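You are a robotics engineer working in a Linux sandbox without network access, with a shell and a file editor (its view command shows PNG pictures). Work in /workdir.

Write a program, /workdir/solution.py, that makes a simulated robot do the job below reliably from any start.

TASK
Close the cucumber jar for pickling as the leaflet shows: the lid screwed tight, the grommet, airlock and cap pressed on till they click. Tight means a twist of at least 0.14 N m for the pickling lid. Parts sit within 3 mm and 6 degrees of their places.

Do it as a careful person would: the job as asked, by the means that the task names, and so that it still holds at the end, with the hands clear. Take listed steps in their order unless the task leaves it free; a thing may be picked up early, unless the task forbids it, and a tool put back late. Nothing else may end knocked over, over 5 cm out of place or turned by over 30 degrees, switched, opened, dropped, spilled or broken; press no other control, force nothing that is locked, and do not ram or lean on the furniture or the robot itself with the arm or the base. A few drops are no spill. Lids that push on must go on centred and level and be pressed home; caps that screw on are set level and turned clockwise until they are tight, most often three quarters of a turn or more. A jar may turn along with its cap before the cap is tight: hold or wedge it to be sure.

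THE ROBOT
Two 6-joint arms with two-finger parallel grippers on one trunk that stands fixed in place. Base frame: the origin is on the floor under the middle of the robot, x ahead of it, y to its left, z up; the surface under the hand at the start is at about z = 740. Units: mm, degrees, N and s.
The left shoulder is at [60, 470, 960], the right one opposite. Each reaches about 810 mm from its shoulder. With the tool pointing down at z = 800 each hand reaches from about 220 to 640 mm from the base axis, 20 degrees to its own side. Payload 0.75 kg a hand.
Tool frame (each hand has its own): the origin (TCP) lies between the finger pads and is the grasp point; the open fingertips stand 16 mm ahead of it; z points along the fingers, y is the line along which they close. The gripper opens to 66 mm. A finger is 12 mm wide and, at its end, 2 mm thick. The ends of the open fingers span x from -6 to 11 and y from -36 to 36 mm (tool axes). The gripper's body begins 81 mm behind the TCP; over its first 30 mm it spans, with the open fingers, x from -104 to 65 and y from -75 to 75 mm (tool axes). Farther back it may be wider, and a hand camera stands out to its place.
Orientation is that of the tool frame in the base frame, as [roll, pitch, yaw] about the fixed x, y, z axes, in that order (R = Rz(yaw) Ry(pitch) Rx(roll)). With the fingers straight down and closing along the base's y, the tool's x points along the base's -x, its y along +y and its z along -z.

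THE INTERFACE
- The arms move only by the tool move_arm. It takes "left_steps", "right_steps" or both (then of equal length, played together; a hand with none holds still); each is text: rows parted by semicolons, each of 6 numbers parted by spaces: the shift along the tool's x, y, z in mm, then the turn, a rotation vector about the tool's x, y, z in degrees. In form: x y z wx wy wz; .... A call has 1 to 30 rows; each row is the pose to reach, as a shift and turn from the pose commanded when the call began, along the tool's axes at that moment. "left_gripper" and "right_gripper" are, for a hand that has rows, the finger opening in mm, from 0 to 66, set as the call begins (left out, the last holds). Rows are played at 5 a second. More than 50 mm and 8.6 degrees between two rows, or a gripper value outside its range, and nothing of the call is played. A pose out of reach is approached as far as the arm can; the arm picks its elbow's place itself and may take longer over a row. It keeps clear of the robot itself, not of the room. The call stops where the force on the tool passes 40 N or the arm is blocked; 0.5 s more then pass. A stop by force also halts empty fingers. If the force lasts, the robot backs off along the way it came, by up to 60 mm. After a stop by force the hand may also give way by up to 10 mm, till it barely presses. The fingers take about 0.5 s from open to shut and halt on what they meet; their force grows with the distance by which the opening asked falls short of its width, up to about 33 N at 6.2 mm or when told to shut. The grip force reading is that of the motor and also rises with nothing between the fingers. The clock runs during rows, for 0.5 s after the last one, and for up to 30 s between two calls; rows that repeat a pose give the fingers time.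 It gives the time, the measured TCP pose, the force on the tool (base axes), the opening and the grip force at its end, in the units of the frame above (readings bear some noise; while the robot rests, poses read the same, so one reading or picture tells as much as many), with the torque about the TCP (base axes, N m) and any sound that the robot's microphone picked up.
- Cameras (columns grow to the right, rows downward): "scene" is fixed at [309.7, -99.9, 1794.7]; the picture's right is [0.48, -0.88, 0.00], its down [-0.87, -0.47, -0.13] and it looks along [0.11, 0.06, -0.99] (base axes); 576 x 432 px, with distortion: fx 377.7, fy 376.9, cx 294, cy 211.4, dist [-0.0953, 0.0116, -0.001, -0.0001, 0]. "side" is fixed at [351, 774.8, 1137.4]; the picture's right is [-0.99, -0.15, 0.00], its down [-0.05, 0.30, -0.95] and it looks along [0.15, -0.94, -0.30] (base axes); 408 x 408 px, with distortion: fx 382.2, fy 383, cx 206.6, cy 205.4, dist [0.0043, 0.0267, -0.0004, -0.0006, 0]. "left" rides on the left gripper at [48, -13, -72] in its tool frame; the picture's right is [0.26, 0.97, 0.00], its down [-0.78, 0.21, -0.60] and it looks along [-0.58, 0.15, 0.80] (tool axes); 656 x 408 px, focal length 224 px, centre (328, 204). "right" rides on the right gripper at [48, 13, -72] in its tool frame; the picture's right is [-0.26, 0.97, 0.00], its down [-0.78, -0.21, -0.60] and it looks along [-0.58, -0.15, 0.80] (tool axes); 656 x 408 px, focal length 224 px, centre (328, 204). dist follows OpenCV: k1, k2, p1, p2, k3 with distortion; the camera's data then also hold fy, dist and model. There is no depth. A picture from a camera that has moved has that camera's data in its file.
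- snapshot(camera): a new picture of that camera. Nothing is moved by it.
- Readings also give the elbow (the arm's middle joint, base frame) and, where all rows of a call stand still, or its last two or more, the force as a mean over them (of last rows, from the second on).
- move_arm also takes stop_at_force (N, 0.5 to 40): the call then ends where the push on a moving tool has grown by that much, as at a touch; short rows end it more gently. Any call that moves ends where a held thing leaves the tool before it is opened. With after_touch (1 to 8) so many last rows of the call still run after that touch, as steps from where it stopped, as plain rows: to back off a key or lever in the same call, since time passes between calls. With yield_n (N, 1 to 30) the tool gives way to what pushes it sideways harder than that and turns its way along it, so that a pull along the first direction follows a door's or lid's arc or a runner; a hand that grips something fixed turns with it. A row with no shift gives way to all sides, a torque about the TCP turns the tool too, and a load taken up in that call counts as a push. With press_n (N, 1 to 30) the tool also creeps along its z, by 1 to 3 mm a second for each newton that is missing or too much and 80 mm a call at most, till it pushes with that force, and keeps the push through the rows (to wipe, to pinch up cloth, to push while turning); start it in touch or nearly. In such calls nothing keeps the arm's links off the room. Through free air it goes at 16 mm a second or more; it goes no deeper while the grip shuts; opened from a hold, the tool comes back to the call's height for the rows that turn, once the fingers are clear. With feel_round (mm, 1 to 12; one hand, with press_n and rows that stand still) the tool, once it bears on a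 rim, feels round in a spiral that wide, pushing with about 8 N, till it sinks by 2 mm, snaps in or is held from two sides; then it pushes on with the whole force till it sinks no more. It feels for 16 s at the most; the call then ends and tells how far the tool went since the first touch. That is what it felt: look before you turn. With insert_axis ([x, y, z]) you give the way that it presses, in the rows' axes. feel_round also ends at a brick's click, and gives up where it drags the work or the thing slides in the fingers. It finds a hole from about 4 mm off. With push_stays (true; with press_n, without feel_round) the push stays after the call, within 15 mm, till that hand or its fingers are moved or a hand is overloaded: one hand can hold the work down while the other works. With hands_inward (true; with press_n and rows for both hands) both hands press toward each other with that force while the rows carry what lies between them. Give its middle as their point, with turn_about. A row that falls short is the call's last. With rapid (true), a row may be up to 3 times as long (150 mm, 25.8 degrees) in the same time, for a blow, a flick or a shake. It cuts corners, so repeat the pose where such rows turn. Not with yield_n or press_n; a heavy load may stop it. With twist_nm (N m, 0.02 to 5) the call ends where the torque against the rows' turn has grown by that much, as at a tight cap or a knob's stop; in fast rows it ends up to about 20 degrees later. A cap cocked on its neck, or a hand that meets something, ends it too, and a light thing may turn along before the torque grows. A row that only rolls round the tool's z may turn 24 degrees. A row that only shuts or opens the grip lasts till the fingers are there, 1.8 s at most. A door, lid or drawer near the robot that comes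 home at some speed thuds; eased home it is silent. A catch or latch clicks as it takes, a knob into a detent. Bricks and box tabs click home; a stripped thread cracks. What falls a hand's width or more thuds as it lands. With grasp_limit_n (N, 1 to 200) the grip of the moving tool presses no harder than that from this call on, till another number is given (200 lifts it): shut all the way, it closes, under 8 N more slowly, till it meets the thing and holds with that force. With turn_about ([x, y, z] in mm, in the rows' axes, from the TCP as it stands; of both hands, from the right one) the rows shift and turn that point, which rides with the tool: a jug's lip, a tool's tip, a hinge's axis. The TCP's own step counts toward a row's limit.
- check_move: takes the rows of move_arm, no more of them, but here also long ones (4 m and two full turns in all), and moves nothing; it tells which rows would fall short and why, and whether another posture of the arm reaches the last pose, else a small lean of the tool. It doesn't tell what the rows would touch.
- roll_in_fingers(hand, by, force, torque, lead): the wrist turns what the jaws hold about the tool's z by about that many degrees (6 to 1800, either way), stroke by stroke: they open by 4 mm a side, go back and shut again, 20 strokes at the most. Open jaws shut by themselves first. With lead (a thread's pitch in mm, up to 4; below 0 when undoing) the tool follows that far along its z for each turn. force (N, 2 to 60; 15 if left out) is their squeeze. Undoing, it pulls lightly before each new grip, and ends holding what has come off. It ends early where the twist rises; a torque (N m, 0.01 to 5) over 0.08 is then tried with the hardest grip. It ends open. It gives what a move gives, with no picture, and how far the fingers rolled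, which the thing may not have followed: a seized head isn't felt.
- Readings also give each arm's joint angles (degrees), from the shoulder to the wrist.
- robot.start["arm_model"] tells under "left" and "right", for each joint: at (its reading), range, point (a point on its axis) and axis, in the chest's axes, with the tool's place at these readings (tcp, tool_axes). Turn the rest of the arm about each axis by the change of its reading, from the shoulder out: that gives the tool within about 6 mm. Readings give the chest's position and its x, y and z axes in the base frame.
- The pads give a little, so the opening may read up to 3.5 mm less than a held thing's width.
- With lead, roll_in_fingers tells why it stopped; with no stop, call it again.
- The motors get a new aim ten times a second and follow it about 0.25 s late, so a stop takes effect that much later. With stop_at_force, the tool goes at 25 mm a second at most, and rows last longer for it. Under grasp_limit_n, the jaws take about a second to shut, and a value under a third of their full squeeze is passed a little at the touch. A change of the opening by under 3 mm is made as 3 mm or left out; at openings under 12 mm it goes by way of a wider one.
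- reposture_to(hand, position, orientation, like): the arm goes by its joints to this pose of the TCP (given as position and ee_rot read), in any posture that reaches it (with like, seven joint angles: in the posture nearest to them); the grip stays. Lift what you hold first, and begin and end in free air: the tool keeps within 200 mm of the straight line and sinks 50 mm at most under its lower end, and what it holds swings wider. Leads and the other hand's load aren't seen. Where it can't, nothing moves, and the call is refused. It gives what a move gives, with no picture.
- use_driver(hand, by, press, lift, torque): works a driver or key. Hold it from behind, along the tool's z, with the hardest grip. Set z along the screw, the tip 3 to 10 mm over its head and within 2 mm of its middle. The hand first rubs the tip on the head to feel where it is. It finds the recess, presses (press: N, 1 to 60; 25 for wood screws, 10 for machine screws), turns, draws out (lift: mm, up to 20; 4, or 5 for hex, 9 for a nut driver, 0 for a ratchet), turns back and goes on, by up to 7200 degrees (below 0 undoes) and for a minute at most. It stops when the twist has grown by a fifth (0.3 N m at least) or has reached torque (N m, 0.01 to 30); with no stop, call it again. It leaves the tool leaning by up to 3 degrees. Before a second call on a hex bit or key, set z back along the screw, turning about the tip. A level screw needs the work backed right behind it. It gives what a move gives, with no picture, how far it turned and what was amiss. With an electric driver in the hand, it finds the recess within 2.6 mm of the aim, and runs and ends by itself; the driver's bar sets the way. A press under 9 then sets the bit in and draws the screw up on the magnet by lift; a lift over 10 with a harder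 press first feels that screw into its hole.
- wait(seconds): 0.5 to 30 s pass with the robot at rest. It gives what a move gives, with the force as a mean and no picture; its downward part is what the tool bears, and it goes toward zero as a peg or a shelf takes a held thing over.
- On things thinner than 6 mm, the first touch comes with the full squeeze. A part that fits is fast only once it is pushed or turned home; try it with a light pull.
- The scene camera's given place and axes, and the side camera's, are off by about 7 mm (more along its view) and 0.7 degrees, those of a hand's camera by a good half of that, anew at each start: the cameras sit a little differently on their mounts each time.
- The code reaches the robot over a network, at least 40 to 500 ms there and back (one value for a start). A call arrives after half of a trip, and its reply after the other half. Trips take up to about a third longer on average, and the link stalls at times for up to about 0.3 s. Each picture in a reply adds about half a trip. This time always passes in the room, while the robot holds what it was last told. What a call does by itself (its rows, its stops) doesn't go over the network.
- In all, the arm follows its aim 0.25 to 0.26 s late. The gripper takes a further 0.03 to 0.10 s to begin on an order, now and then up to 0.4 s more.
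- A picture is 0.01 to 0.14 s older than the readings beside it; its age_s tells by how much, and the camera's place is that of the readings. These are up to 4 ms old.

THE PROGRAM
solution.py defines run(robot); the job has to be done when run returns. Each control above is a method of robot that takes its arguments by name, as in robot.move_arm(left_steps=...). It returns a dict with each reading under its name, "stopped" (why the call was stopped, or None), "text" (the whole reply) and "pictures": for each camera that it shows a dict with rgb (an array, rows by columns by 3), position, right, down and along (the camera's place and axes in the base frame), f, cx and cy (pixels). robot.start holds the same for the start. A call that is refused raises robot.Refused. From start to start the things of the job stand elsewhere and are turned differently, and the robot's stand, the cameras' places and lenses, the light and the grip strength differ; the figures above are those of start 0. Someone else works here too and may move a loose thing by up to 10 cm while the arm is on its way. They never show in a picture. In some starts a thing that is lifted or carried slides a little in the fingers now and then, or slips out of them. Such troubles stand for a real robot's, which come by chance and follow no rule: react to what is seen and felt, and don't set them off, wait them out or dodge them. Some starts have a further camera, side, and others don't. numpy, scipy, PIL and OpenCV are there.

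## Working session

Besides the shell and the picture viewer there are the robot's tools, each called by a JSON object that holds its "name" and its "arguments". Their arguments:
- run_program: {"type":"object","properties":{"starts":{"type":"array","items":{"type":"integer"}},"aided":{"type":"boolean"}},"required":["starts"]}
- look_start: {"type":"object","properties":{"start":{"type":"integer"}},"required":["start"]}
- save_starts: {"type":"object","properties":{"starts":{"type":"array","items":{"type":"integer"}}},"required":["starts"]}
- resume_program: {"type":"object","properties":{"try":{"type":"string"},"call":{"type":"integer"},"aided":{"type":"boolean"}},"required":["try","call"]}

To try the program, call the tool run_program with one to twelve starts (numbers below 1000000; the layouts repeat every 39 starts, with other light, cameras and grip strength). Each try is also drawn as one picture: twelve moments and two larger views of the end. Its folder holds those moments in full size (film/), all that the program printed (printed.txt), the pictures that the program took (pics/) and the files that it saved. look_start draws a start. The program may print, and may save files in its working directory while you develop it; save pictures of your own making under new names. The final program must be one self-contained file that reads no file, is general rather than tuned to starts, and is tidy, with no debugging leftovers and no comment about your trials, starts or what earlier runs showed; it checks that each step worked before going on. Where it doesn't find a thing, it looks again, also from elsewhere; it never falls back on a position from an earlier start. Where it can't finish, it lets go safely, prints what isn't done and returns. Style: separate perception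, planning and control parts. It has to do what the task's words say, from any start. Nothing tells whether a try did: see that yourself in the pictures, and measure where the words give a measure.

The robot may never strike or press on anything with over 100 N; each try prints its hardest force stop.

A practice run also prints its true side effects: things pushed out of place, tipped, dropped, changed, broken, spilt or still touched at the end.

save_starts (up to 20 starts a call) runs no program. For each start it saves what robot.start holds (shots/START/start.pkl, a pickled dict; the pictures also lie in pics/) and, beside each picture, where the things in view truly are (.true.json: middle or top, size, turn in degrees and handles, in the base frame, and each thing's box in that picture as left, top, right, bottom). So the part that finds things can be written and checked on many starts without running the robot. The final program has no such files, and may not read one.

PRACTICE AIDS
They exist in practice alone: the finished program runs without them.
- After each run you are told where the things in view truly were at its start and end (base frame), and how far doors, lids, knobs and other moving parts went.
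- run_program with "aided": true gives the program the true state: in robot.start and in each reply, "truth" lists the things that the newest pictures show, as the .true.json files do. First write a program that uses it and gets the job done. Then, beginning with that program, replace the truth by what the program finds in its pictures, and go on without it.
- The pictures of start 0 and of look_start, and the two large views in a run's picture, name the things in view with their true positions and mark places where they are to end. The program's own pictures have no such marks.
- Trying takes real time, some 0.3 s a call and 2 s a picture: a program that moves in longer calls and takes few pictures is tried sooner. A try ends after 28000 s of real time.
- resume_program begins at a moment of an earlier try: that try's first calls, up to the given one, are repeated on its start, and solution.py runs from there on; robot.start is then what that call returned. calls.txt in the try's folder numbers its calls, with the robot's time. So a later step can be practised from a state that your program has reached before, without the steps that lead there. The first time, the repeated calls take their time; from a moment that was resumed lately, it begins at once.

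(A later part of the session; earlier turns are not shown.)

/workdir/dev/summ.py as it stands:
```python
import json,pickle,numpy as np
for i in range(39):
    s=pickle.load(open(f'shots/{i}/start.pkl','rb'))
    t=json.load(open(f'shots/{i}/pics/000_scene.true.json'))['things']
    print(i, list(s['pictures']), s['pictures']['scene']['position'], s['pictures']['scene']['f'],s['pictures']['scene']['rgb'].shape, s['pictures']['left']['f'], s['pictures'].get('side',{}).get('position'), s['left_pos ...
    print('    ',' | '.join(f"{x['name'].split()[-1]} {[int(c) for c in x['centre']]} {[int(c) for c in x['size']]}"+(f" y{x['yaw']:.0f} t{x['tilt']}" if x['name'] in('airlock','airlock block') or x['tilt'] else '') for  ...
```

```bash
cd /workdir; ls -R runs | head -40; cut -c1-400 runs/003_start0/printed.txt | head -50; cut -c1-300 runs/003_start0/calls.txt
```

```text
runs:
003_start0

runs/003_start0:
calls.txt
film
film.png
pics
printed.txt
solution.py

runs/003_start0/film:
00_0s.png
01_0s.png
02_5s.png
03_5s.png
04_5s.png
05_5s.png
06_12s.png
07_12s.png
08_12s.png
09_12s.png
10_13s.png
11_13s.png

runs/003_start0/pics:
000_left.json
000_left.png
000_right.json
000_right.png
000_scene.json
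000_scene.png
000_side.json
000_side.png
007_left.json
007_left.png
009_left.json
009_left.png
012_left.json
012_left.png
/workdir/runs/003_start0 ['.link', 'solution.py', 'printed.txt', 'pics'] ['Refused', 'start']
[{'name': 'cucumber jar', 'centre': [415.0, -274.0, 822.0], 'size': [94.0, 94.0, 165.0], 'yaw': -85.0, 'tilt': 0, 'foot_top_z': [740.0, 905.0]}, {'name': 'pickle press', 'centre': [490.0, 63.0, 759.0], 'size': [72.0, 72.0, 39.0], 'yaw': -114.0, 'tilt': 0, 'foot_top_z': [740.0, 779.0]}, {'name': 'pickling weight', 'centre': [455.0, 194.0, 757.0], 'size': [68.0, 65.0, 34.0], 'yaw': -97.0, 'tilt': 0,
left t 1.6 to [ 300.  200. 1060.] err [-0.8 -1.9 -2.6] [0.2 0.4 0.2] F [1.7, -3.5, 2.4] q [48.6, 0.8, 0.0, 89.6, 0.2, 90.1, 48.7] None []
time_s: 1.6
left_position: [299.2, 198.1, 1057.4]
left_ee_rot: [179.8, -0.4, -179.8]
left_ft_force: [1.7, -3.5, 2.4]
left_torque: [0.03, 0.08, 0.05]
left_grip_width: 65.9
left_grip_force: 0.0
left_joint angles: [48.6, 0.8, 0.0, 89.6, 0.2, 90.1, 48.7]
left_elbow: [102.0, 422.0, 1258.9]
right_position: [316.6, -156.4, 1034.5]
right_ee_rot: [-179.0, -0.8, -179.8]
right_ft_force: [-0.6, -0.2, 0.0]
right_torque: [0.03, -0.05, -0.03]
right_grip_width: 65.9
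right_grip_force: 0.0
right_joint angles: [50.7, 9.8, 0.0, 82.4, 0.1, 89.1, 50.4]
right_elbow: [129.8, -385.1, 1245.0]
left joints allow a turn about the tool's z of: [220.0, -120.0]
chest position: [0.1, 0.0, 960.0]
chest axes: [[1.0, 0.0, 0.0], [0.0, 1.0, 0.0], [0.0, 0.0, 1.0]]
dict_keys(['stopped', 'text', 'time_s', 'left_position', 'left_ee_rot', 'left_ft_force', 'left_torque', 'left_grip_width', 'left_grip_force', 'left_joint angles', 'left_elbow', 'right_position', 'right_ee_rot', 'right_ft_force', 'right_torque', 'right_grip_width', 'right_grip_force', 'right_joint angles', 'right_elbow', "left joints allow a turn about the tool's z of", 'chest position', 'chest axe
{'stopped': None, 'text': 'every row is in reach', 'every row is in reach': '', 'truth': [{'name': 'cucumber jar', 'centre': [415.0, -274.0, 822.0], 'size': [94.0, 94.0, 165.0], 'yaw': -85.0, 'tilt': 0, 'foot_top_z': [740.0, 905.0]}, {'name': 'pickle press', 'centre': [490.0, 63.0, 759.0], 'size': [72.0, 72.0, 39.0], 'yaw': -114.0, 'tilt': 0, 'foot_top_z': [740.0, 779.0]}, {'name': 'pickling weigh
left t 5.1 to [ 350.  200. 1060.] err [-3.7 -0.7  0. ] [-0.3  0.2 -0.4] F [-2.0, 2.9, -1.5] q [43.2, 6.6, 0.0, 81.7, 0.4, 91.6, 132.8] None []
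left t 7.0 to [ 400.  150. 1040.] err [-17.   16.    6.2] [ -0.38   0.18 -18.1 ] F [-3.0, 2.8, -2.5] q [43.1, 16.7, 0.0, 70.3, 0.4, 92.9, 175.0] None []
left t 7.9 to [ 600.    0. 1010.] err [-210.4  159.7   35.7] [ 30.66  61.88 -37.93] F [-1.7, 0.5, 0.1] q [43.1, 17.1, 0.0, 69.9, 0.4, 90.7, 175.0] None []
taken dict_keys(['stopped', 'text', 'taken', 'truth', 'pictures'])
left t 9.8 to [ 680.   60. 1000.] err [-226.8  129.7  -22.7] [ 30.17  61.41 -37.69] F [-0.2, 0.2, 1.5] q [34.6, 20.2, 0.0, 78.6, 2.1, 73.4, 166.6] None []
left t 12.0 to [ 660.  -60. 1000.] err [-294.9  173.1  -25.5] [ 30.56  62.68 -36.92] F [3.1, -3.7, 0.6] q [42.9, 16.0, 0.0, 87.1, 16.9, 67.5, 166.5] None []
1 1.6 s move_arm
2 1.8 s check_move
3 5.1 s move_arm
4 7.0 s move_arm
5 7.9 s move_arm
6 8.0 s snapshot
7 9.8 s move_arm
8 10.0 s snapshot
9 12.0 s move_arm
10 12.2 s snapshot
11 12.5 s snapshot
```

View /workdir/runs/003_start0/film.png

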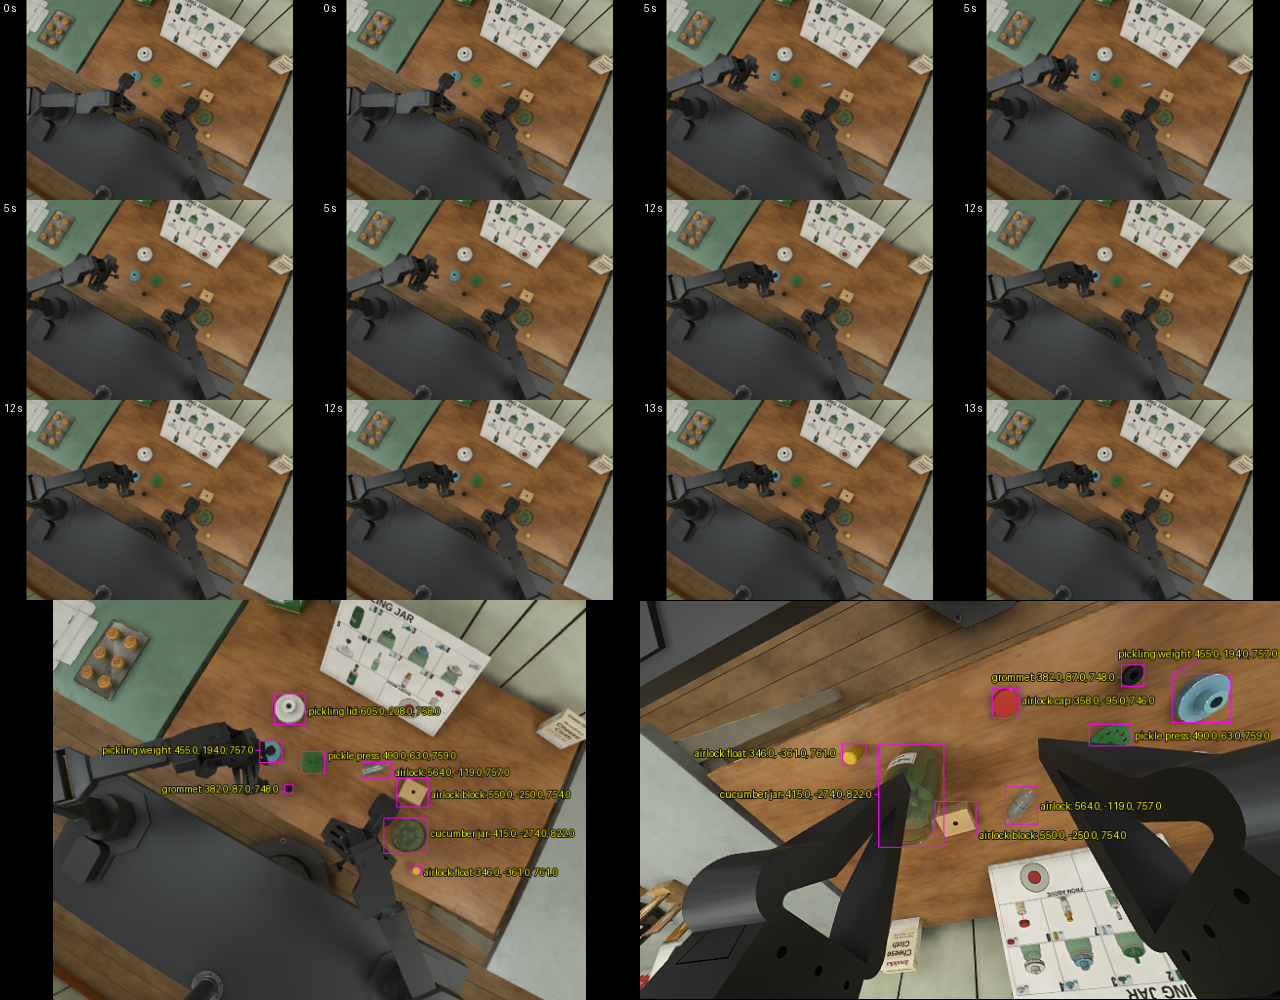

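```bash
cd /workdir; cat > dev/base0.py <<'E'
import numpy as np, pickle, time, os
from scipy.spatial.transform import Rotation as Rot
np.set_printoptions(precision=2, suppress=True, linewidth=160)
def rpy(a): return Rot.from_euler('xyz', a, degrees=True).as_matrix()
def rv(v): return Rot.from_rotvec(v, degrees=True).as_matrix()
def lg(R): return Rot.from_matrix(R).as_rotvec(degrees=True)
def Rz(a): return rv([0,0,a])
def Ry(a): return rv([0,a,0])
def Rx(a): return rv([a,0,0])
SG={'left':-1,'right':1}
def sh(side): return np.array([60,-470*SG[side],960.])
LO=np.array([-175,-104,2,-175,-105,-175]);HI=np.array([175,70,178,175,126,175])
def fk(side,q):
    s=SG[side]
    A=Rz(s*q[0])@Ry(q[1]); p=sh(side)+A@[60,0,300]
    A=A@Ry(q[2]); p=p+A@[0,0,300]
    A=A@Rz(s*q[3])@Ry(q[4])@Rz(s*q[5])
    return p+A@[0,0,199.7],A
def wrap(a): return (a+180)%360-180
def ik(side,p,R,flip=False):
    s=SG[side]; w=p-R[:,2]*199.7-sh(side)
    a=np.degrees(np.arctan2(w[1],w[0])); r=np.hypot(*w[:2]); d=np.linalg.norm(w); l1=np.hypot(60,300); l2=300
    c=(d*d-l1*l1-l2*l2)/(2*l1*l2)
    if abs(c)>1: return None
    e=np.arccos(c); b=np.degrees(np.arctan2(r,w[2])-np.arctan2(l2*np.sin(e),l1+l2*np.cos(e))); o=np.degrees(np.arctan2(60,300))
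    q2=b-o; q3=np.degrees(e)+o
    M=(Rz(a)@Ry(q2+q3)).T@R
    q5=np.degrees(np.arccos(np.clip(M[2,2],-1,1))); q4=np.degrees(np.arctan2(M[1,2],M[0,2])); q6=np.degrees(np.arctan2(M[2,1],-M[2,0]))
    if flip: q4,q5,q6=wrap(q4+180),-q5,wrap(q6+180)
    return np.array([s*a,q2,q3,s*q4,q5,s*q6])
def radial(side,p,tilt=0,roll=0):
    w=np.array(p)-sh(side); a=np.degrees(np.arctan2(w[1],w[0]))
    return Rz(a)@Ry(180-tilt)@Rz(roll)
LOG=[]
class Arm:
    def __init__(s, robot, side):
        s.r=robot; s.side=side; s.last=robot.start
        s.p,s.R=s.meas()
    def meas(s):
        return np.array(s.last[s.side+'_position']), rpy(s.last[s.side+'_ee_rot'])
    def play(s,poses,grip=None,quiet=False,**kw):
        for i in range(0,len(poses),30):
            ch=poses[i:i+30]
            rows=[np.r_[s.R.T@(p-s.p),lg(s.R.T@R)] for p,R in ch]
            a={s.side+'_steps':';'.join(' '.join('%.3f'%x for x in r) for r in rows)}
            if grip is not None: a[s.side+'_gripper']=grip
            s.last=s.r.move_arm(**a,**kw); s.p,s.R=ch[-1]
        if not quiet: s.show()
        return s.last
    def show(s,tag=''):
        mp,mR=s.meas(); l=s.last
        ex={k:v for k,v in l.items() if not k.startswith(('left','right','chest','truth','pictures','text','time_s')) and v is not None}
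        print(tag,s.side[0],'t',l['time_s'],'to',s.p,'err',mp-s.p,lg(mR@s.R.T),'F',l[s.side+'_ft_force'],l[s.side+'_torque'],'g',l[s.side+'_grip_width'],l[s.side+'_grip_force'],ex or '')
    def go(s,p,R=None,grip=None,step=30,hold=1,**kw):
        p=np.array(p,float); R=s.R if R is None else R
        d=p-s.p; w=lg(s.R.T@R)
        n=max(1,int(np.ceil(max(np.linalg.norm(d)/step,np.linalg.norm(w)/8))))
        return s.play([(s.p+d*t,s.R@rv(w*t)) for t in [min(1,(i+1)/n) for i in range(n+hold)]],grip,**kw)
    def jgo(s,p,R,grip=None,hold=1,**kw):
        q0=ik(s.side,s.p,s.R); q1=ik(s.side,np.array(p,float),R)
        assert q1 is not None and (q1>=LO).all() and (q1<=HI).all(),(p,q1)
        n=1
        while True:
            P=[fk(s.side,q0+(q1-q0)*i/n) for i in range(n+1)]
            if all(np.linalg.norm(a[0]-b[0])<40 and np.linalg.norm(lg(a[1].T@b[1]))<8 for a,b in zip(P,P[1:])): break
            n+=1
        P=P[1:]+[P[-1]]*hold
        for i in range(0,len(P),20): s.play(P[i:i+20],grip,quiet=True,**kw)
        s.show()
    def snap(s,tag='',cam=None):
        cam=cam or s.side
        r=s.r.snapshot(camera=cam); pic=r['pictures'][cam]
        LOG.append(dict(tag=tag,cam=cam,pic=pic,truth=r.get('truth'),read={k:v for k,v in s.last.items() if k not in('pictures','truth','text')}))
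        pickle.dump(LOG[-1],open('s%03d.pkl'%(len(LOG)-1),'wb'))
        return r
def truth(r): return {t['name']:t for t in r['truth']}
E
python3 - <<'E'
import sys; sys.path.insert(0,'dev')
from base0 import *
for i in (0,5,26):
  s=pickle.load(open(f'shots/{i}/start.pkl','rb'))
  for side in SG:
    q=np.delete(s['arm_model'][side]['at'],2); p,R=fk(side,q)
    print(p-s[side+'_position'],lg(R.T@rpy(s[side+'_ee_rot'])),ik(side,p,R)-q)
    c=s['pictures'][side]; R=rpy(s[side+'_ee_rot']); print('   ',R.T@(c['position']-s[side+'_position']),(R.T@np.c_[c['right'],c['down'],c['along']]).T.round(4).tolist())
E
cat dev/base0.py > solution.py; cat >> solution.py <<'E'
def run(robot):
    T=truth(robot.start)
    L=Arm(robot,'left'); Rr=Arm(robot,'right')
    Rr.jgo([250,-450,1050],radial('right',[250,-450,1050]))
    for p,t in (([600,40,980],60),([680,100,960],70),([660,-50,960],70),([640,20,860],60)):
        L.jgo(p,Rz(20)@radial('left',p,t,20)); L.snap('leaf')
    L.jgo([450,200,950],radial('left',[450,200,950]))
    for A,names in ((L,['pickling lid','pickling weight','pickle press','grommet']),(Rr,['cucumber jar','airlock block','airlock','airlock cap'])):
        for n in names:
            c=np.array(T[n]['centre']); top=T[n]['foot_top_z'][1]
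            tl=25 if n in('pickling lid','airlock') else 10 if n=='pickle press' else 0
            p=np.r_[c[:2],top+90]; A.jgo(p,radial(A.side,p,tl)); A.snap(n)
            A.go(p-[0,0,65]); A.snap(n)
            if n!='cucumber jar': A.go(p-[0,0,min(90,top+90-768)]); A.snap(n)
            A.go(p+[0,0,20])
            if n=='cucumber jar': 
                p=[550,-250,1000]; A.jgo(p,radial(A.side,p))
        p=[300,-450*SG[A.side],1050]
        if A is L: A.jgo(p,radial(A.side,p))
E
```

```text
[ 0.13 -0.38 -0.26] [ 0.01 -0.05 -0.  ] [ 0. -0. -0.  0.  0.  0.]
    [ 48.8  -12.33 -71.32] [[0.2564, 0.9666, -0.0022], [-0.776, 0.2045, -0.5967], [-0.5763, 0.1547, 0.8024]]
[ 0.21  0.36 -0.37] [-0.02 -0.02  0.04] [ 0. -0.  0.  0. -0.  0.]
    [ 48.57  12.53 -72.53] [[-0.2563, 0.9666, -0.0016], [-0.7757, -0.2066, -0.5963], [-0.5767, -0.1516, 0.8027]]
[-0.1  -0.07 -0.15] [ 0.02 -0.07 -0.  ] [ 0.  0. -0. -0.  0.  0.]
    [ 48.03 -12.89 -72.07] [[0.2562, 0.9667, 0.0013], [-0.7759, 0.2064, -0.5961], [-0.5766, 0.1517, 0.8029]]
[ 0.45  0.33 -0.04] [ 0.04 -0.06  0.06] [ 0. -0. -0. -0.  0.  0.]
    [ 47.9   12.77 -72.82] [[-0.256, 0.9667, 0.001], [-0.776, -0.2049, -0.5964], [-0.5764, -0.1534, 0.8027]]
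[ 0.26 -0.23 -0.03] [ 0.02 -0.   -0.02] [ 0. -0. -0. -0.  0.  0.]
    [ 48.41 -13.59 -71.84] [[0.2574, 0.9663, 0.0015], [-0.7747, 0.2073, -0.5975], [-0.5776, 0.1528, 0.8019]]
[ 0.62  0.03 -0.13] [ 0.03 -0.07  0.1 ] [-0.  0. -0. -0.  0. -0.]
    [ 48.04  12.63 -72.58] [[-0.2544, 0.9672, 0.0009], [-0.7759, -0.2036, -0.597], [-0.5772, -0.1526, 0.8022]]
```

{"name": "run_program", "arguments": {"starts": [0], "aided": true}}

```text
start 0: the program crashed; ended at 8 s after 5 calls; force stops 0; side effects: none; picture: runs/004_start0/film.png
truly, at the start (base frame, mm): cucumber jar middle [415.0, -274.0, 822.0], turned -85.0 degrees; pickle press middle [490.0, 63.0, 759.0], turned -114.0 degrees; pickling weight middle [455.0, 194.0, 757.0], turned -97.0 degrees; airlock float middle [346.0, -361.0, 761.0], turned 143.0 degrees; pickling lid middle [605.0, 208.0, 758.0], turned 75.0 degrees; grommet middle [382.0, 87.0, 748.0], turned -148.0 degrees; airlock middle [564.0, -119.0, 757.0], turned 45.0 degrees; airlock cap middle [358.0, -95.0, 746.0], turned -89.0 degrees; airlock block middle [550.0, -250.0, 754.0], turned -90.0 degrees
truly, at the end (base frame, mm): cucumber jar middle [415.0, -274.0, 822.0], turned -85.0 degrees; pickle press middle [490.0, 63.0, 759.0], turned -114.0 degrees; pickling weight middle [455.0, 194.0, 757.0], turned -97.0 degrees; airlock float middle [346.0, -361.0, 761.0], turned 143.0 degrees; pickling lid middle [605.0, 208.0, 758.0], turned 75.0 degrees; grommet middle [382.0, 87.0, 748.0], turned -148.0 degrees; airlock middle [564.0, -119.0, 757.0], turned 45.0 degrees; airlock cap middle [358.0, -95.0, 746.0], turned -89.0 degrees; pickling leaflet middle [850.0, -26.0, 873.0], turned -94.0 degrees; box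 of canning salt middle [935.0, 410.0, 830.0], turned -81.0 degrees; airlock block middle [550.0, -250.0, 754.0], turned -90.0 degrees
 r t 2.9 to [ 250. -450. 1050.] err [0.9 0.6 0. ] [ 0.84 -0.31 -0.11] F [2.2, 0.9, 1.2] [-0.03, -0.03, -0.02] g 65.9 0.1 
 l t 6.1 to [600.  40. 980.] err [-3.9 -1.1 -2.2] [-0.13  0.8   0.17] F [-3.1, 4.2, 0.6] [-0.06, 0.04, 0.05] g 65.9 0.0 
 l t 8.0 to [680. 100. 960.] err [-2.4  0.8 -4.5] [-0.08  0.69  0.05] F [-4.5, 4.0, 1.3] [0.01, 0.0, 0.04] g 65.9 0.0 
Traceback (most recent call last):
  File "solution.py", line 82, in run
    L.jgo(p,Rz(20)@radial('left',p,t,20)); L.snap('leaf')
    ~~~~~^^^^^^^^^^^^^^^^^^^^^^^^^^^^^^^^
  File "solution.py", line 61, in jgo
    assert q1 is not None and (q1>=LO).all() and (q1<=HI).all(),(p,q1)
           ^^^^^^^^^^^^^^^^^^^^^^^^^^^^^^^^^^^^^^^^^^^^^^^^^^^^
AssertionError: ([660, -50, 960], None)
```

```bash
cd /workdir; sed -i 's/(\[660,-50,960\],70),(\[640,20,860\],60)/([680,40,900],70),([660,20,860],70)/' solution.py
cat > dev/mont.py <<'E'
import sys,pickle,glob,cv2,numpy as np
# usage: mont.py rundir out cols scale idx... [crop=x0,y0,x1,y1] [rot]
d,out,cols,sc=sys.argv[1],sys.argv[2],int(sys.argv[3]),float(sys.argv[4])
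crop=None;rot=False;idx=[]
for a in sys.argv[5:]:
    if a.startswith('crop='): crop=[int(x) for x in a[5:].split(',')]
    elif a=='rot': rot=True
    elif '-' in a: x,y=a.split('-'); idx+=range(int(x),int(y)+1)
    else: idx.append(int(a))
ims=[]
for i in idx:
    s=pickle.load(open(f'{d}/s{i:03d}.pkl','rb')); im=s['pic']['rgb'][:,:,::-1]
    if crop: im=im[crop[1]:crop[3],crop[0]:crop[2]]
    if rot: im=im[::-1,::-1]
    im=cv2.resize(np.ascontiguousarray(im),None,fx=sc,fy=sc,interpolation=cv2.INTER_CUBIC if sc>=1 else cv2.INTER_AREA)
    cv2.putText(im,f"{i} {s['tag']}",(3,14),0,.5,(255,0,255),1); ims.append(im)
h=max(i.shape[0] for i in ims);w=max(i.shape[1] for i in ims)
W=np.zeros((h*-(-len(ims)//cols),w*cols,3),np.uint8)
for k,im in enumerate(ims): W[h*(k//cols):h*(k//cols)+im.shape[0],w*(k%cols):w*(k%cols)+im.shape[1]]=im
cv2.imwrite(out,W)
E
python3 dev/mont.py runs/004_start0 v/a.png 1 2 1 rot
```

```text
(no output)
```

View /workdir/v/a.png

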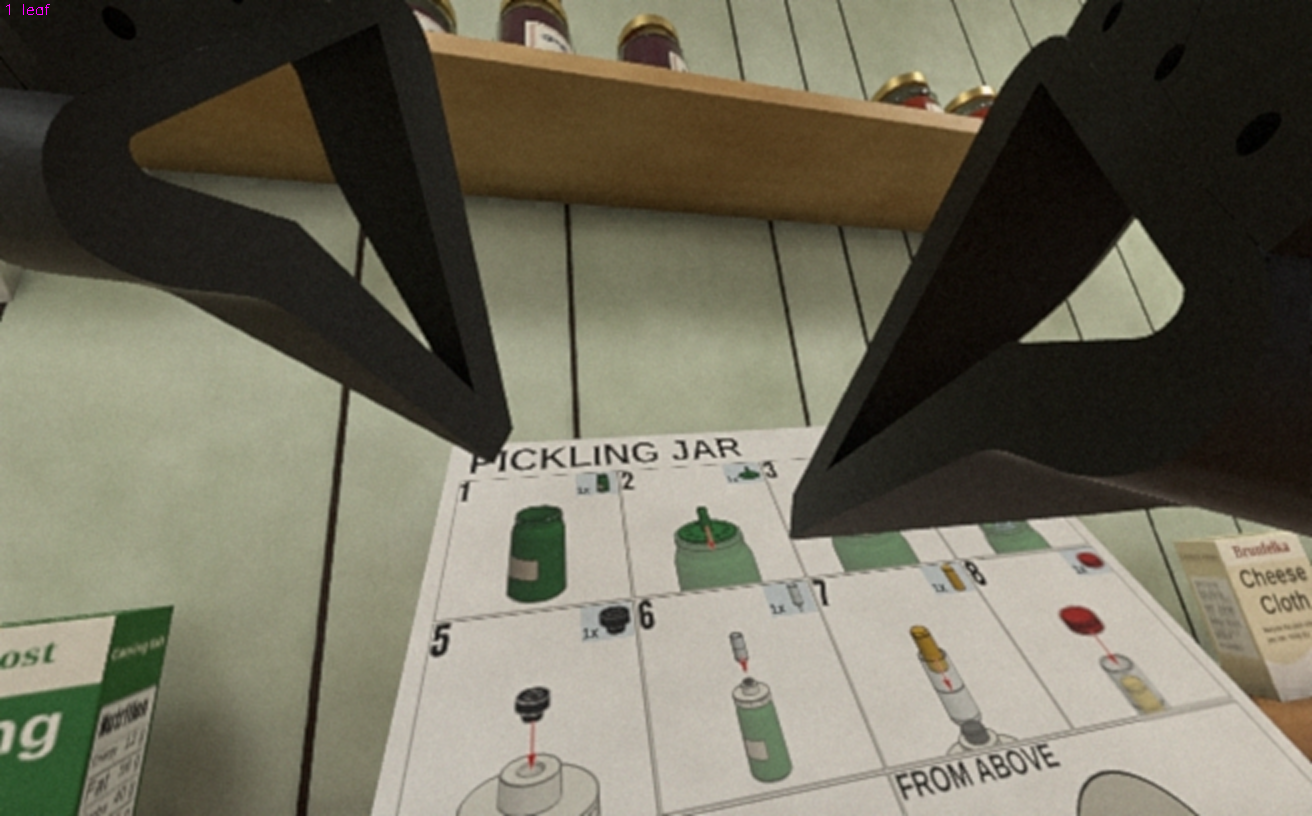

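```bash
cd /workdir; python3 - <<'E'
s=open('solution.py').read()
import re
i=s.index("    for p,t in (("); j=s.index("    L.jgo([450,200,950]")
s=s[:i]+"""    for p,t in (([660,40,960],60),([670,30,900],60)):
        L.jgo(p,radial('left',p,t,0)); L.snap('leaf')
"""+s[j:]
open('solution.py','w').write(s)
E
```

```text
(no output)
```

{"name": "run_program", "arguments": {"starts": [0], "aided": true}}

```text
start 0: the program ran to its end; ended at 71 s after 62 calls; force stops 0; side effects: none; picture: runs/005_start0/film.png
truly, at the start (base frame, mm): cucumber jar middle [415.0, -274.0, 822.0], turned -85.0 degrees; pickle press middle [490.0, 63.0, 759.0], turned -114.0 degrees; pickling weight middle [455.0, 194.0, 757.0], turned -97.0 degrees; airlock float middle [346.0, -361.0, 761.0], turned 143.0 degrees; pickling lid middle [605.0, 208.0, 758.0], turned 75.0 degrees; grommet middle [382.0, 87.0, 748.0], turned -148.0 degrees; airlock middle [564.0, -119.0, 757.0], turned 45.0 degrees; airlock cap middle [358.0, -95.0, 746.0], turned -89.0 degrees; airlock block middle [550.0, -250.0, 754.0], turned -90.0 degrees
truly, at the end (base frame, mm): cucumber jar middle [415.0, -274.0, 822.0], turned -85.0 degrees; pickle press middle [490.0, 63.0, 759.0], turned -114.0 degrees; pickling weight middle [455.0, 194.0, 757.0], turned -97.0 degrees; airlock float middle [346.0, -361.0, 761.0], turned 143.0 degrees; pickling lid middle [603.0, 209.0, 758.0], turned 76.0 degrees; grommet middle [382.0, 87.0, 748.0], turned -148.0 degrees; airlock middle [547.0, -137.0, 757.0], turned -135.0 degrees; airlock cap middle [358.0, -95.0, 746.0], turned -89.0 degrees; airlock block middle [548.0, -251.0, 754.0], turned -91.0 degrees
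04, 0.06, 0.0] g 65.9 0.0 
 l t 35.1 to [382.  87. 782.] err [ 2.5 -1.4  5. ] [-0.66 -0.3   0.24] F [-0.1, -0.6, 1.2] [0.03, 0.07, -0.04] g 65.9 0.0 
 l t 36.4 to [382.  87. 768.] err [ 2.1 -1.6  4.9] [-0.59 -0.23  0.24] F [0.8, -0.3, 2.2] [0.01, 0.07, -0.06] g 65.9 0.0 
 l t 38.4 to [382.  87. 867.] err [ -2.2   3.8 -12.4] [1.02 1.12 0.25] F [0.4, -0.1, -3.2] [-0.07, -0.02, -0.05] g 65.9 0.0 
 l t 42.1 to [ 300.  450. 1050.] err [ 0.9 -1.3 -3. ] [-0.88  0.28 -0.13] F [3.6, -0.1, 0.0] [0.01, -0.06, 0.0] g 65.9 0.1 
 r t 44.6 to [ 415. -274.  995.] err [-2.4 -2.4 -0.6] [ 0.43  0.47 -0.  ] F [-3.6, -2.6, 0.3] [-0.05, 0.02, 0.01] g 65.9 0.0 
 r t 46.3 to [ 415. -274.  930.] err [1.3 0.1 4.8] [ 0.91 -0.41  0.  ] F [0.1, -0.5, 1.9] [-0.04, 0.06, 0.02] g 65.9 0.0 
 r t 48.1 to [ 415. -274. 1015.] err [-0.9 -0.9 -9.5] [-0.01  1.25  0.09] F [0.4, -0.3, -1.5] [0.02, -0.01, 0.04] g 65.9 0.0 
 r t 50.0 to [ 550. -250. 1000.] err [-0.2  0.9 -1.5] [0.42 0.52 0.22] F [-7.3, -4.2, -2.8] [0.01, -0.02, 0.0] g 65.9 0.0 
 r t 51.7 to [ 550. -250.  858.] err [0.9 1.2 2.8] [ 0.71 -0.12 -0.08] F [1.4, 0.1, 1.0] [-0.02, 0.05, 0.01] g 65.9 0.1 
 r t 53.5 to [ 550. -250.  793.] err [2.9 2.2 4.6] [ 0.75 -0.21 -0.18] F [0.6, 1.2, 1.0] [-0.07, 0.05, 0.03] g 65.9 0.0 
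 r t 54.8 to [ 550. -250.  768.] err [ 5.   3.  17.1] [ 0.86 -0.71 -0.17] F [-6.6, -3.3, 18.5] [-0.62, 0.14, -0.21] g 65.9 0.0 
 r t 56.8 to [ 550. -250.  878.] err [ -3.4  -0.1 -14.3] [-0.19  1.89  0.01] F [-0.5, -0.4, -2.5] [0.03, -0.06, 0.02] g 65.9 0.0 
 r t 58.5 to [ 564. -119.  867.] err [-0.6  2.  -5.6] [-0.29  0.89  0.07] F [4.1, 2.9, 0.0] [-0.04, 0.02, 0.01] g 65.9 0.0 
 r t 60.2 to [ 564. -119.  802.] err [1.3 3.2 5.2] [ 0.34 -0.01  0.07] F [0.3, 1.5, 1.0] [-0.04, 0.03, 0.01] g 65.9 0.0 
 r t 61.6 to [ 564. -119.  777.] err [1.2 3.1 5.4] [ 0.39 -0.09 -0.03] F [0.7, 0.4, 0.8] [-0.05, 0.07, -0.01] g 65.9 0.1 
 r t 63.5 to [ 564. -119.  887.] err [ -4.4  -1.  -17.7] [-0.9   1.93  0.01] F [-0.9, -0.5, -2.5] [0.04, -0.02, -0.02] g 65.9 0.0 
 r t 65.6 to [358. -95. 842.] err [ 1.3  0.4 -7.5] [-0.39  0.31  0.07] F [2.4, 3.6, -1.2] [0.01, -0.06, 0.02] g 65.9 0.0 
 r t 67.4 to [358. -95. 777.] err [3.1 2.2 5.3] [ 0.55 -0.44  0.07] F [1.2, -0.3, 1.6] [-0.05, 0.03, 0.01] g 65.9 0.0 
 r t 68.8 to [358. -95. 768.] err [3.  2.5 5.2] [ 0.55 -0.44  0.07] F [0.6, 1.0, 1.6] [-0.06, 0.02, 0.04] g 65.9 0.1 
 r t 70.7 to [358. -95. 862.] err [ -1.6  -3.9 -11.2] [-1.1   0.87  0.07] F [-0.4, 0.3, -1.6] [0.02, 0.0, -0.01] g 65.9 0.1
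```

```bash
cd /workdir; python3 dev/mont.py runs/005_start0 v/a.png 1 2.2 0 rot crop=100,0,620,330;  python3 dev/mont.py runs/005_start0 v/b.png 3 1.3 2-13 rot crop=130,0,530,300; python3 dev/mont.py runs/005_start0 v/c.png 3 1.3 14 15 16 17 19 20 21 22 24 rot crop=130,0,530,300
```

```text
(no output)
```

View /workdir/v/a.png

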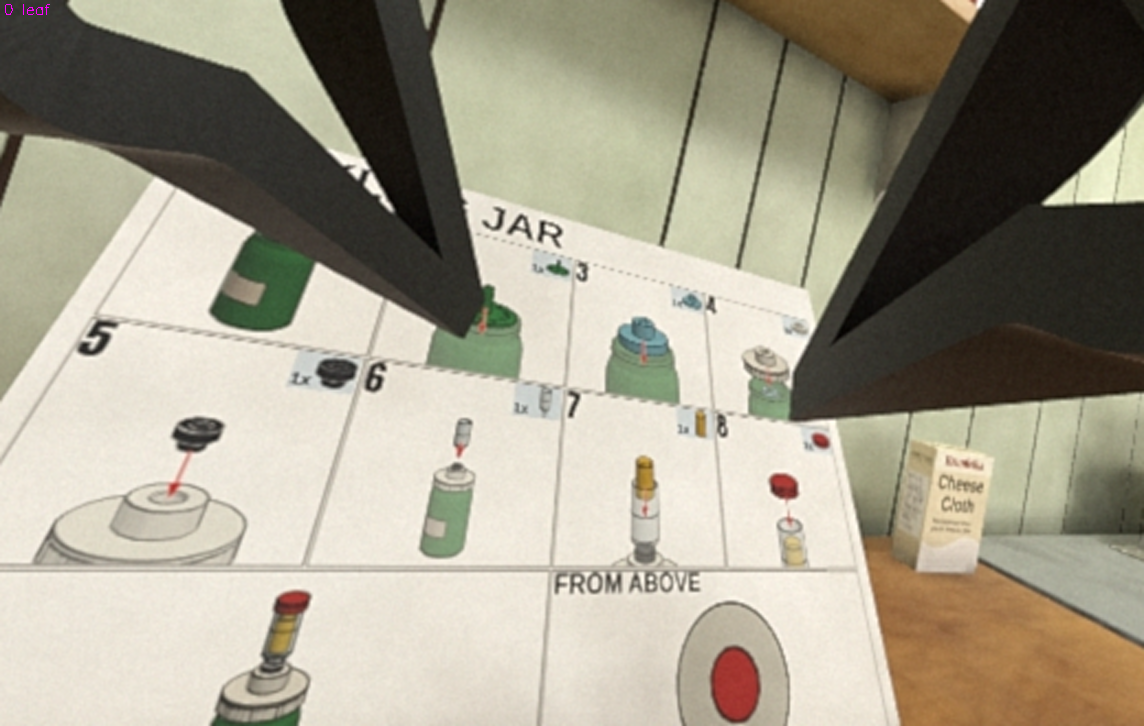

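View /workdir/v/b.png

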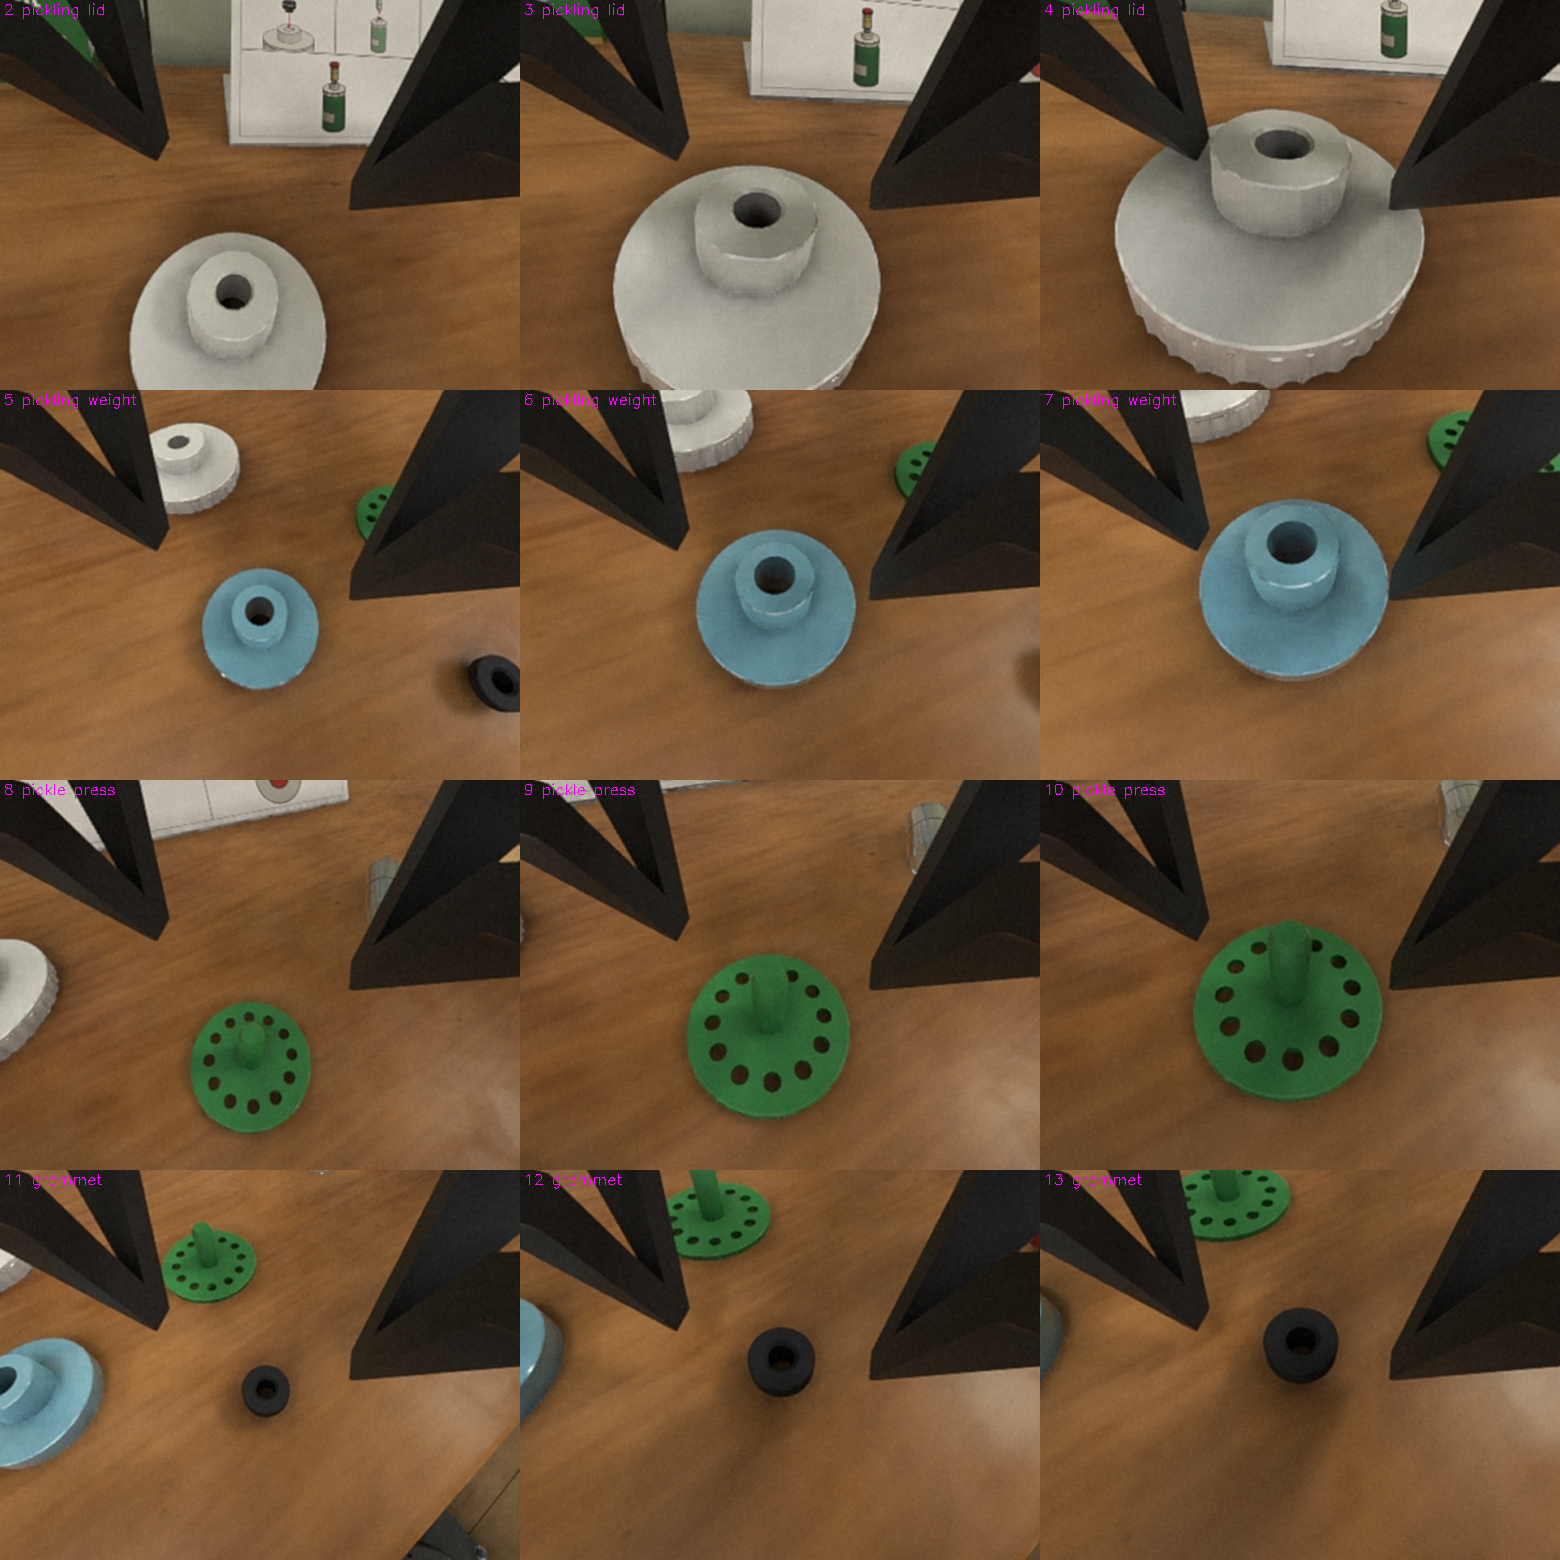

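View /workdir/v/c.png

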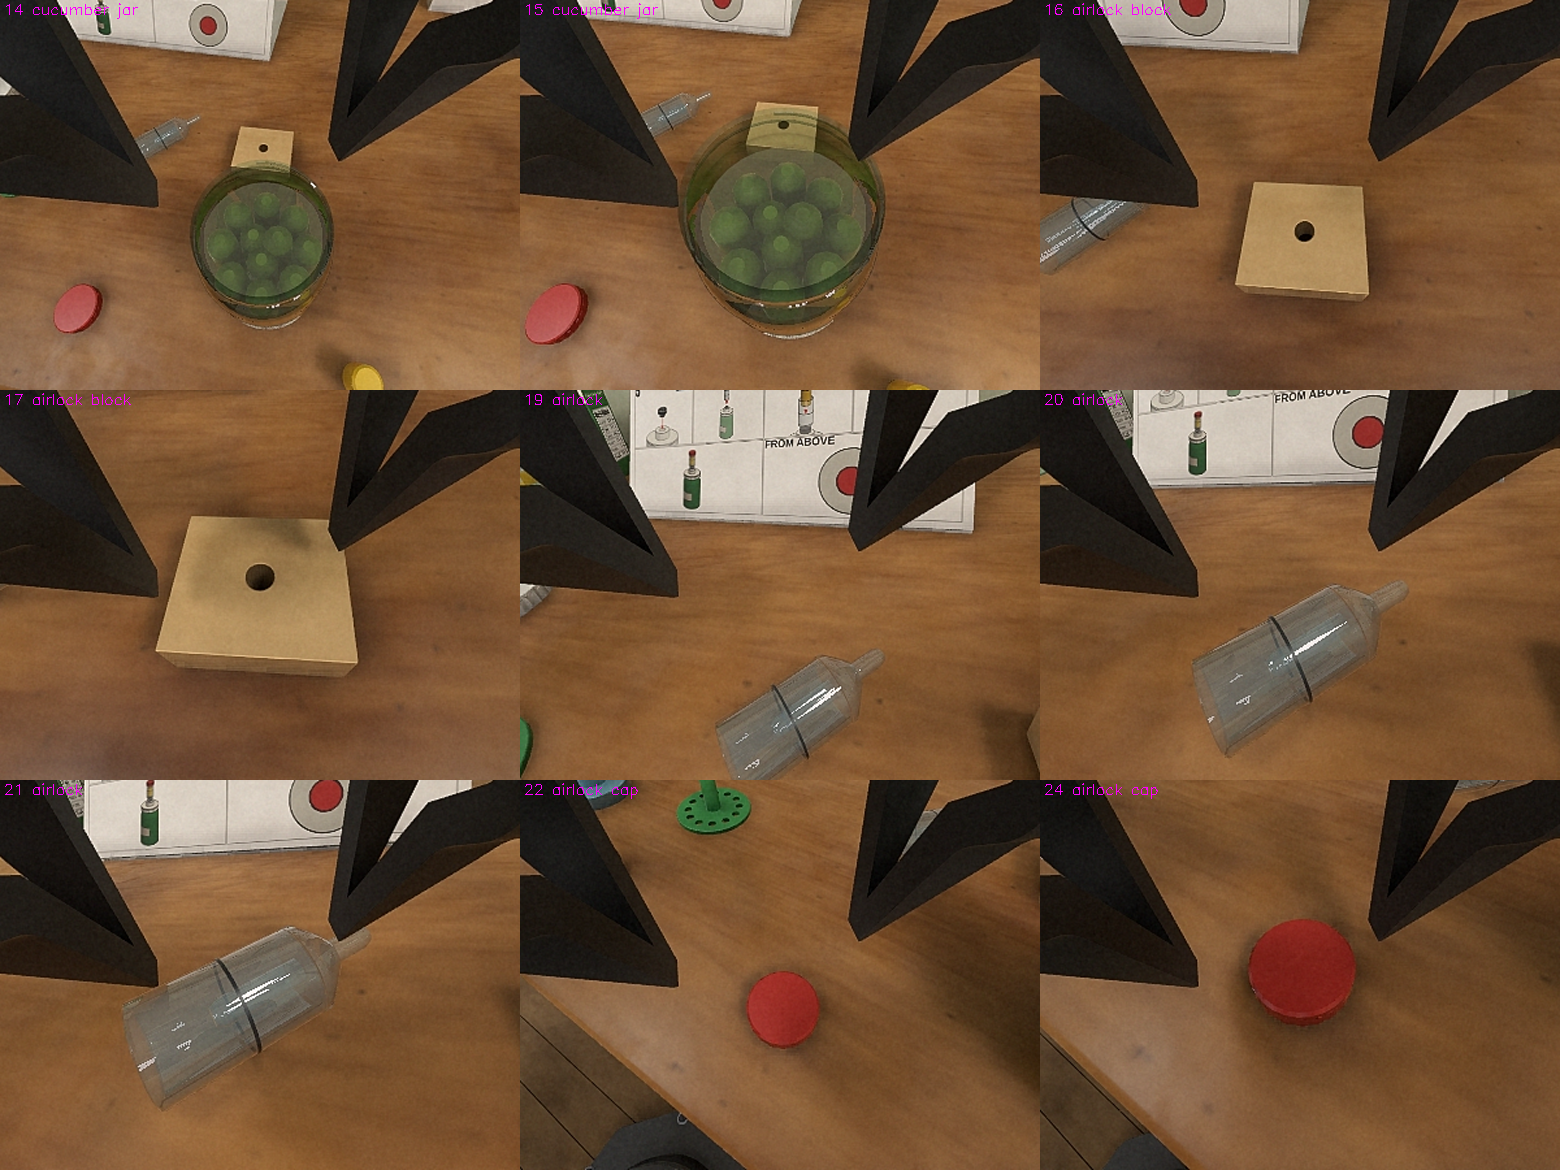

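```bash
cd /workdir; cat dev/base0.py > solution.py; cat >> solution.py <<'E'
import sys
def run(robot):
    sys.stdout=open('log.txt','w',buffering=1)
    L=Arm(robot,'left'); Rr=Arm(robot,'right')
    rng=np.random.default_rng(1)
    def park(A):
        p=[300,-560*SG[A.side],1020]; A.jgo(p,radial(A.side,p))
    park(Rr)
    for A in (L,Rr):
        n=0; s=SG[A.side]
        while n<22:
            r=rng.uniform(300,600); a=np.radians(s*rng.uniform(15,65)); p=sh(A.side)+[r*np.cos(a),r*np.sin(a),rng.uniform(20,100)]
            if p[0]>520: continue
            d=rng.uniform(-70,70)
            R=Rz(d)@radial(A.side,p,rng.uniform(-10,40),d+rng.uniform(-90,90))
            q=ik(A.side,p,R)
            if q is None or (q<LO+5).any() or (q>HI-5).any() or q[2]<30: continue
            A.jgo(p,R); A.snap('cal'); n+=1
        p=np.array([400,-150*s,1000]); R=radial(A.side,p); q=ik(A.side,p,R)
        for dq in ([4,4,4,8,8,8],[-4,-4,-4,-8,-8,-8],[4,-4,4,-8,8,-8],[-4,4,-4,8,-8,8]):
            A.jgo(*fk(A.side,q+dq)); A.jgo(p,R); A.snap('rep')
        if A is L: park(L)
    A=Rr
    def qq(tag): print(tag,A.last['time_s'],np.delete(A.last['right_joint angles'],2)-ik('right',A.p,A.R),A.meas()[0]-A.p,A.last['right_ft_force'],A.last['right_torque'])
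    for d in ([0,0,40],[0,0,-40],[30,0,0],[-30,0,0]):
        A.go(A.p+d,hold=0,quiet=True); qq(('step',d))
        for k in range(2): A.last=robot.wait(seconds=1); qq(' wait')
        for k in range(3): A.go(A.p,hold=2,quiet=True); qq(' hold')
    for d in ([0,0,-1],[0,0,1],[.7,.7,0],[-.7,-.7,0],[.7,-.7,0],[-.7,.7,0]):
        for k in range(6): A.go(A.p+d,quiet=True); qq(('small',d))
E
```

```text
(no output)
```

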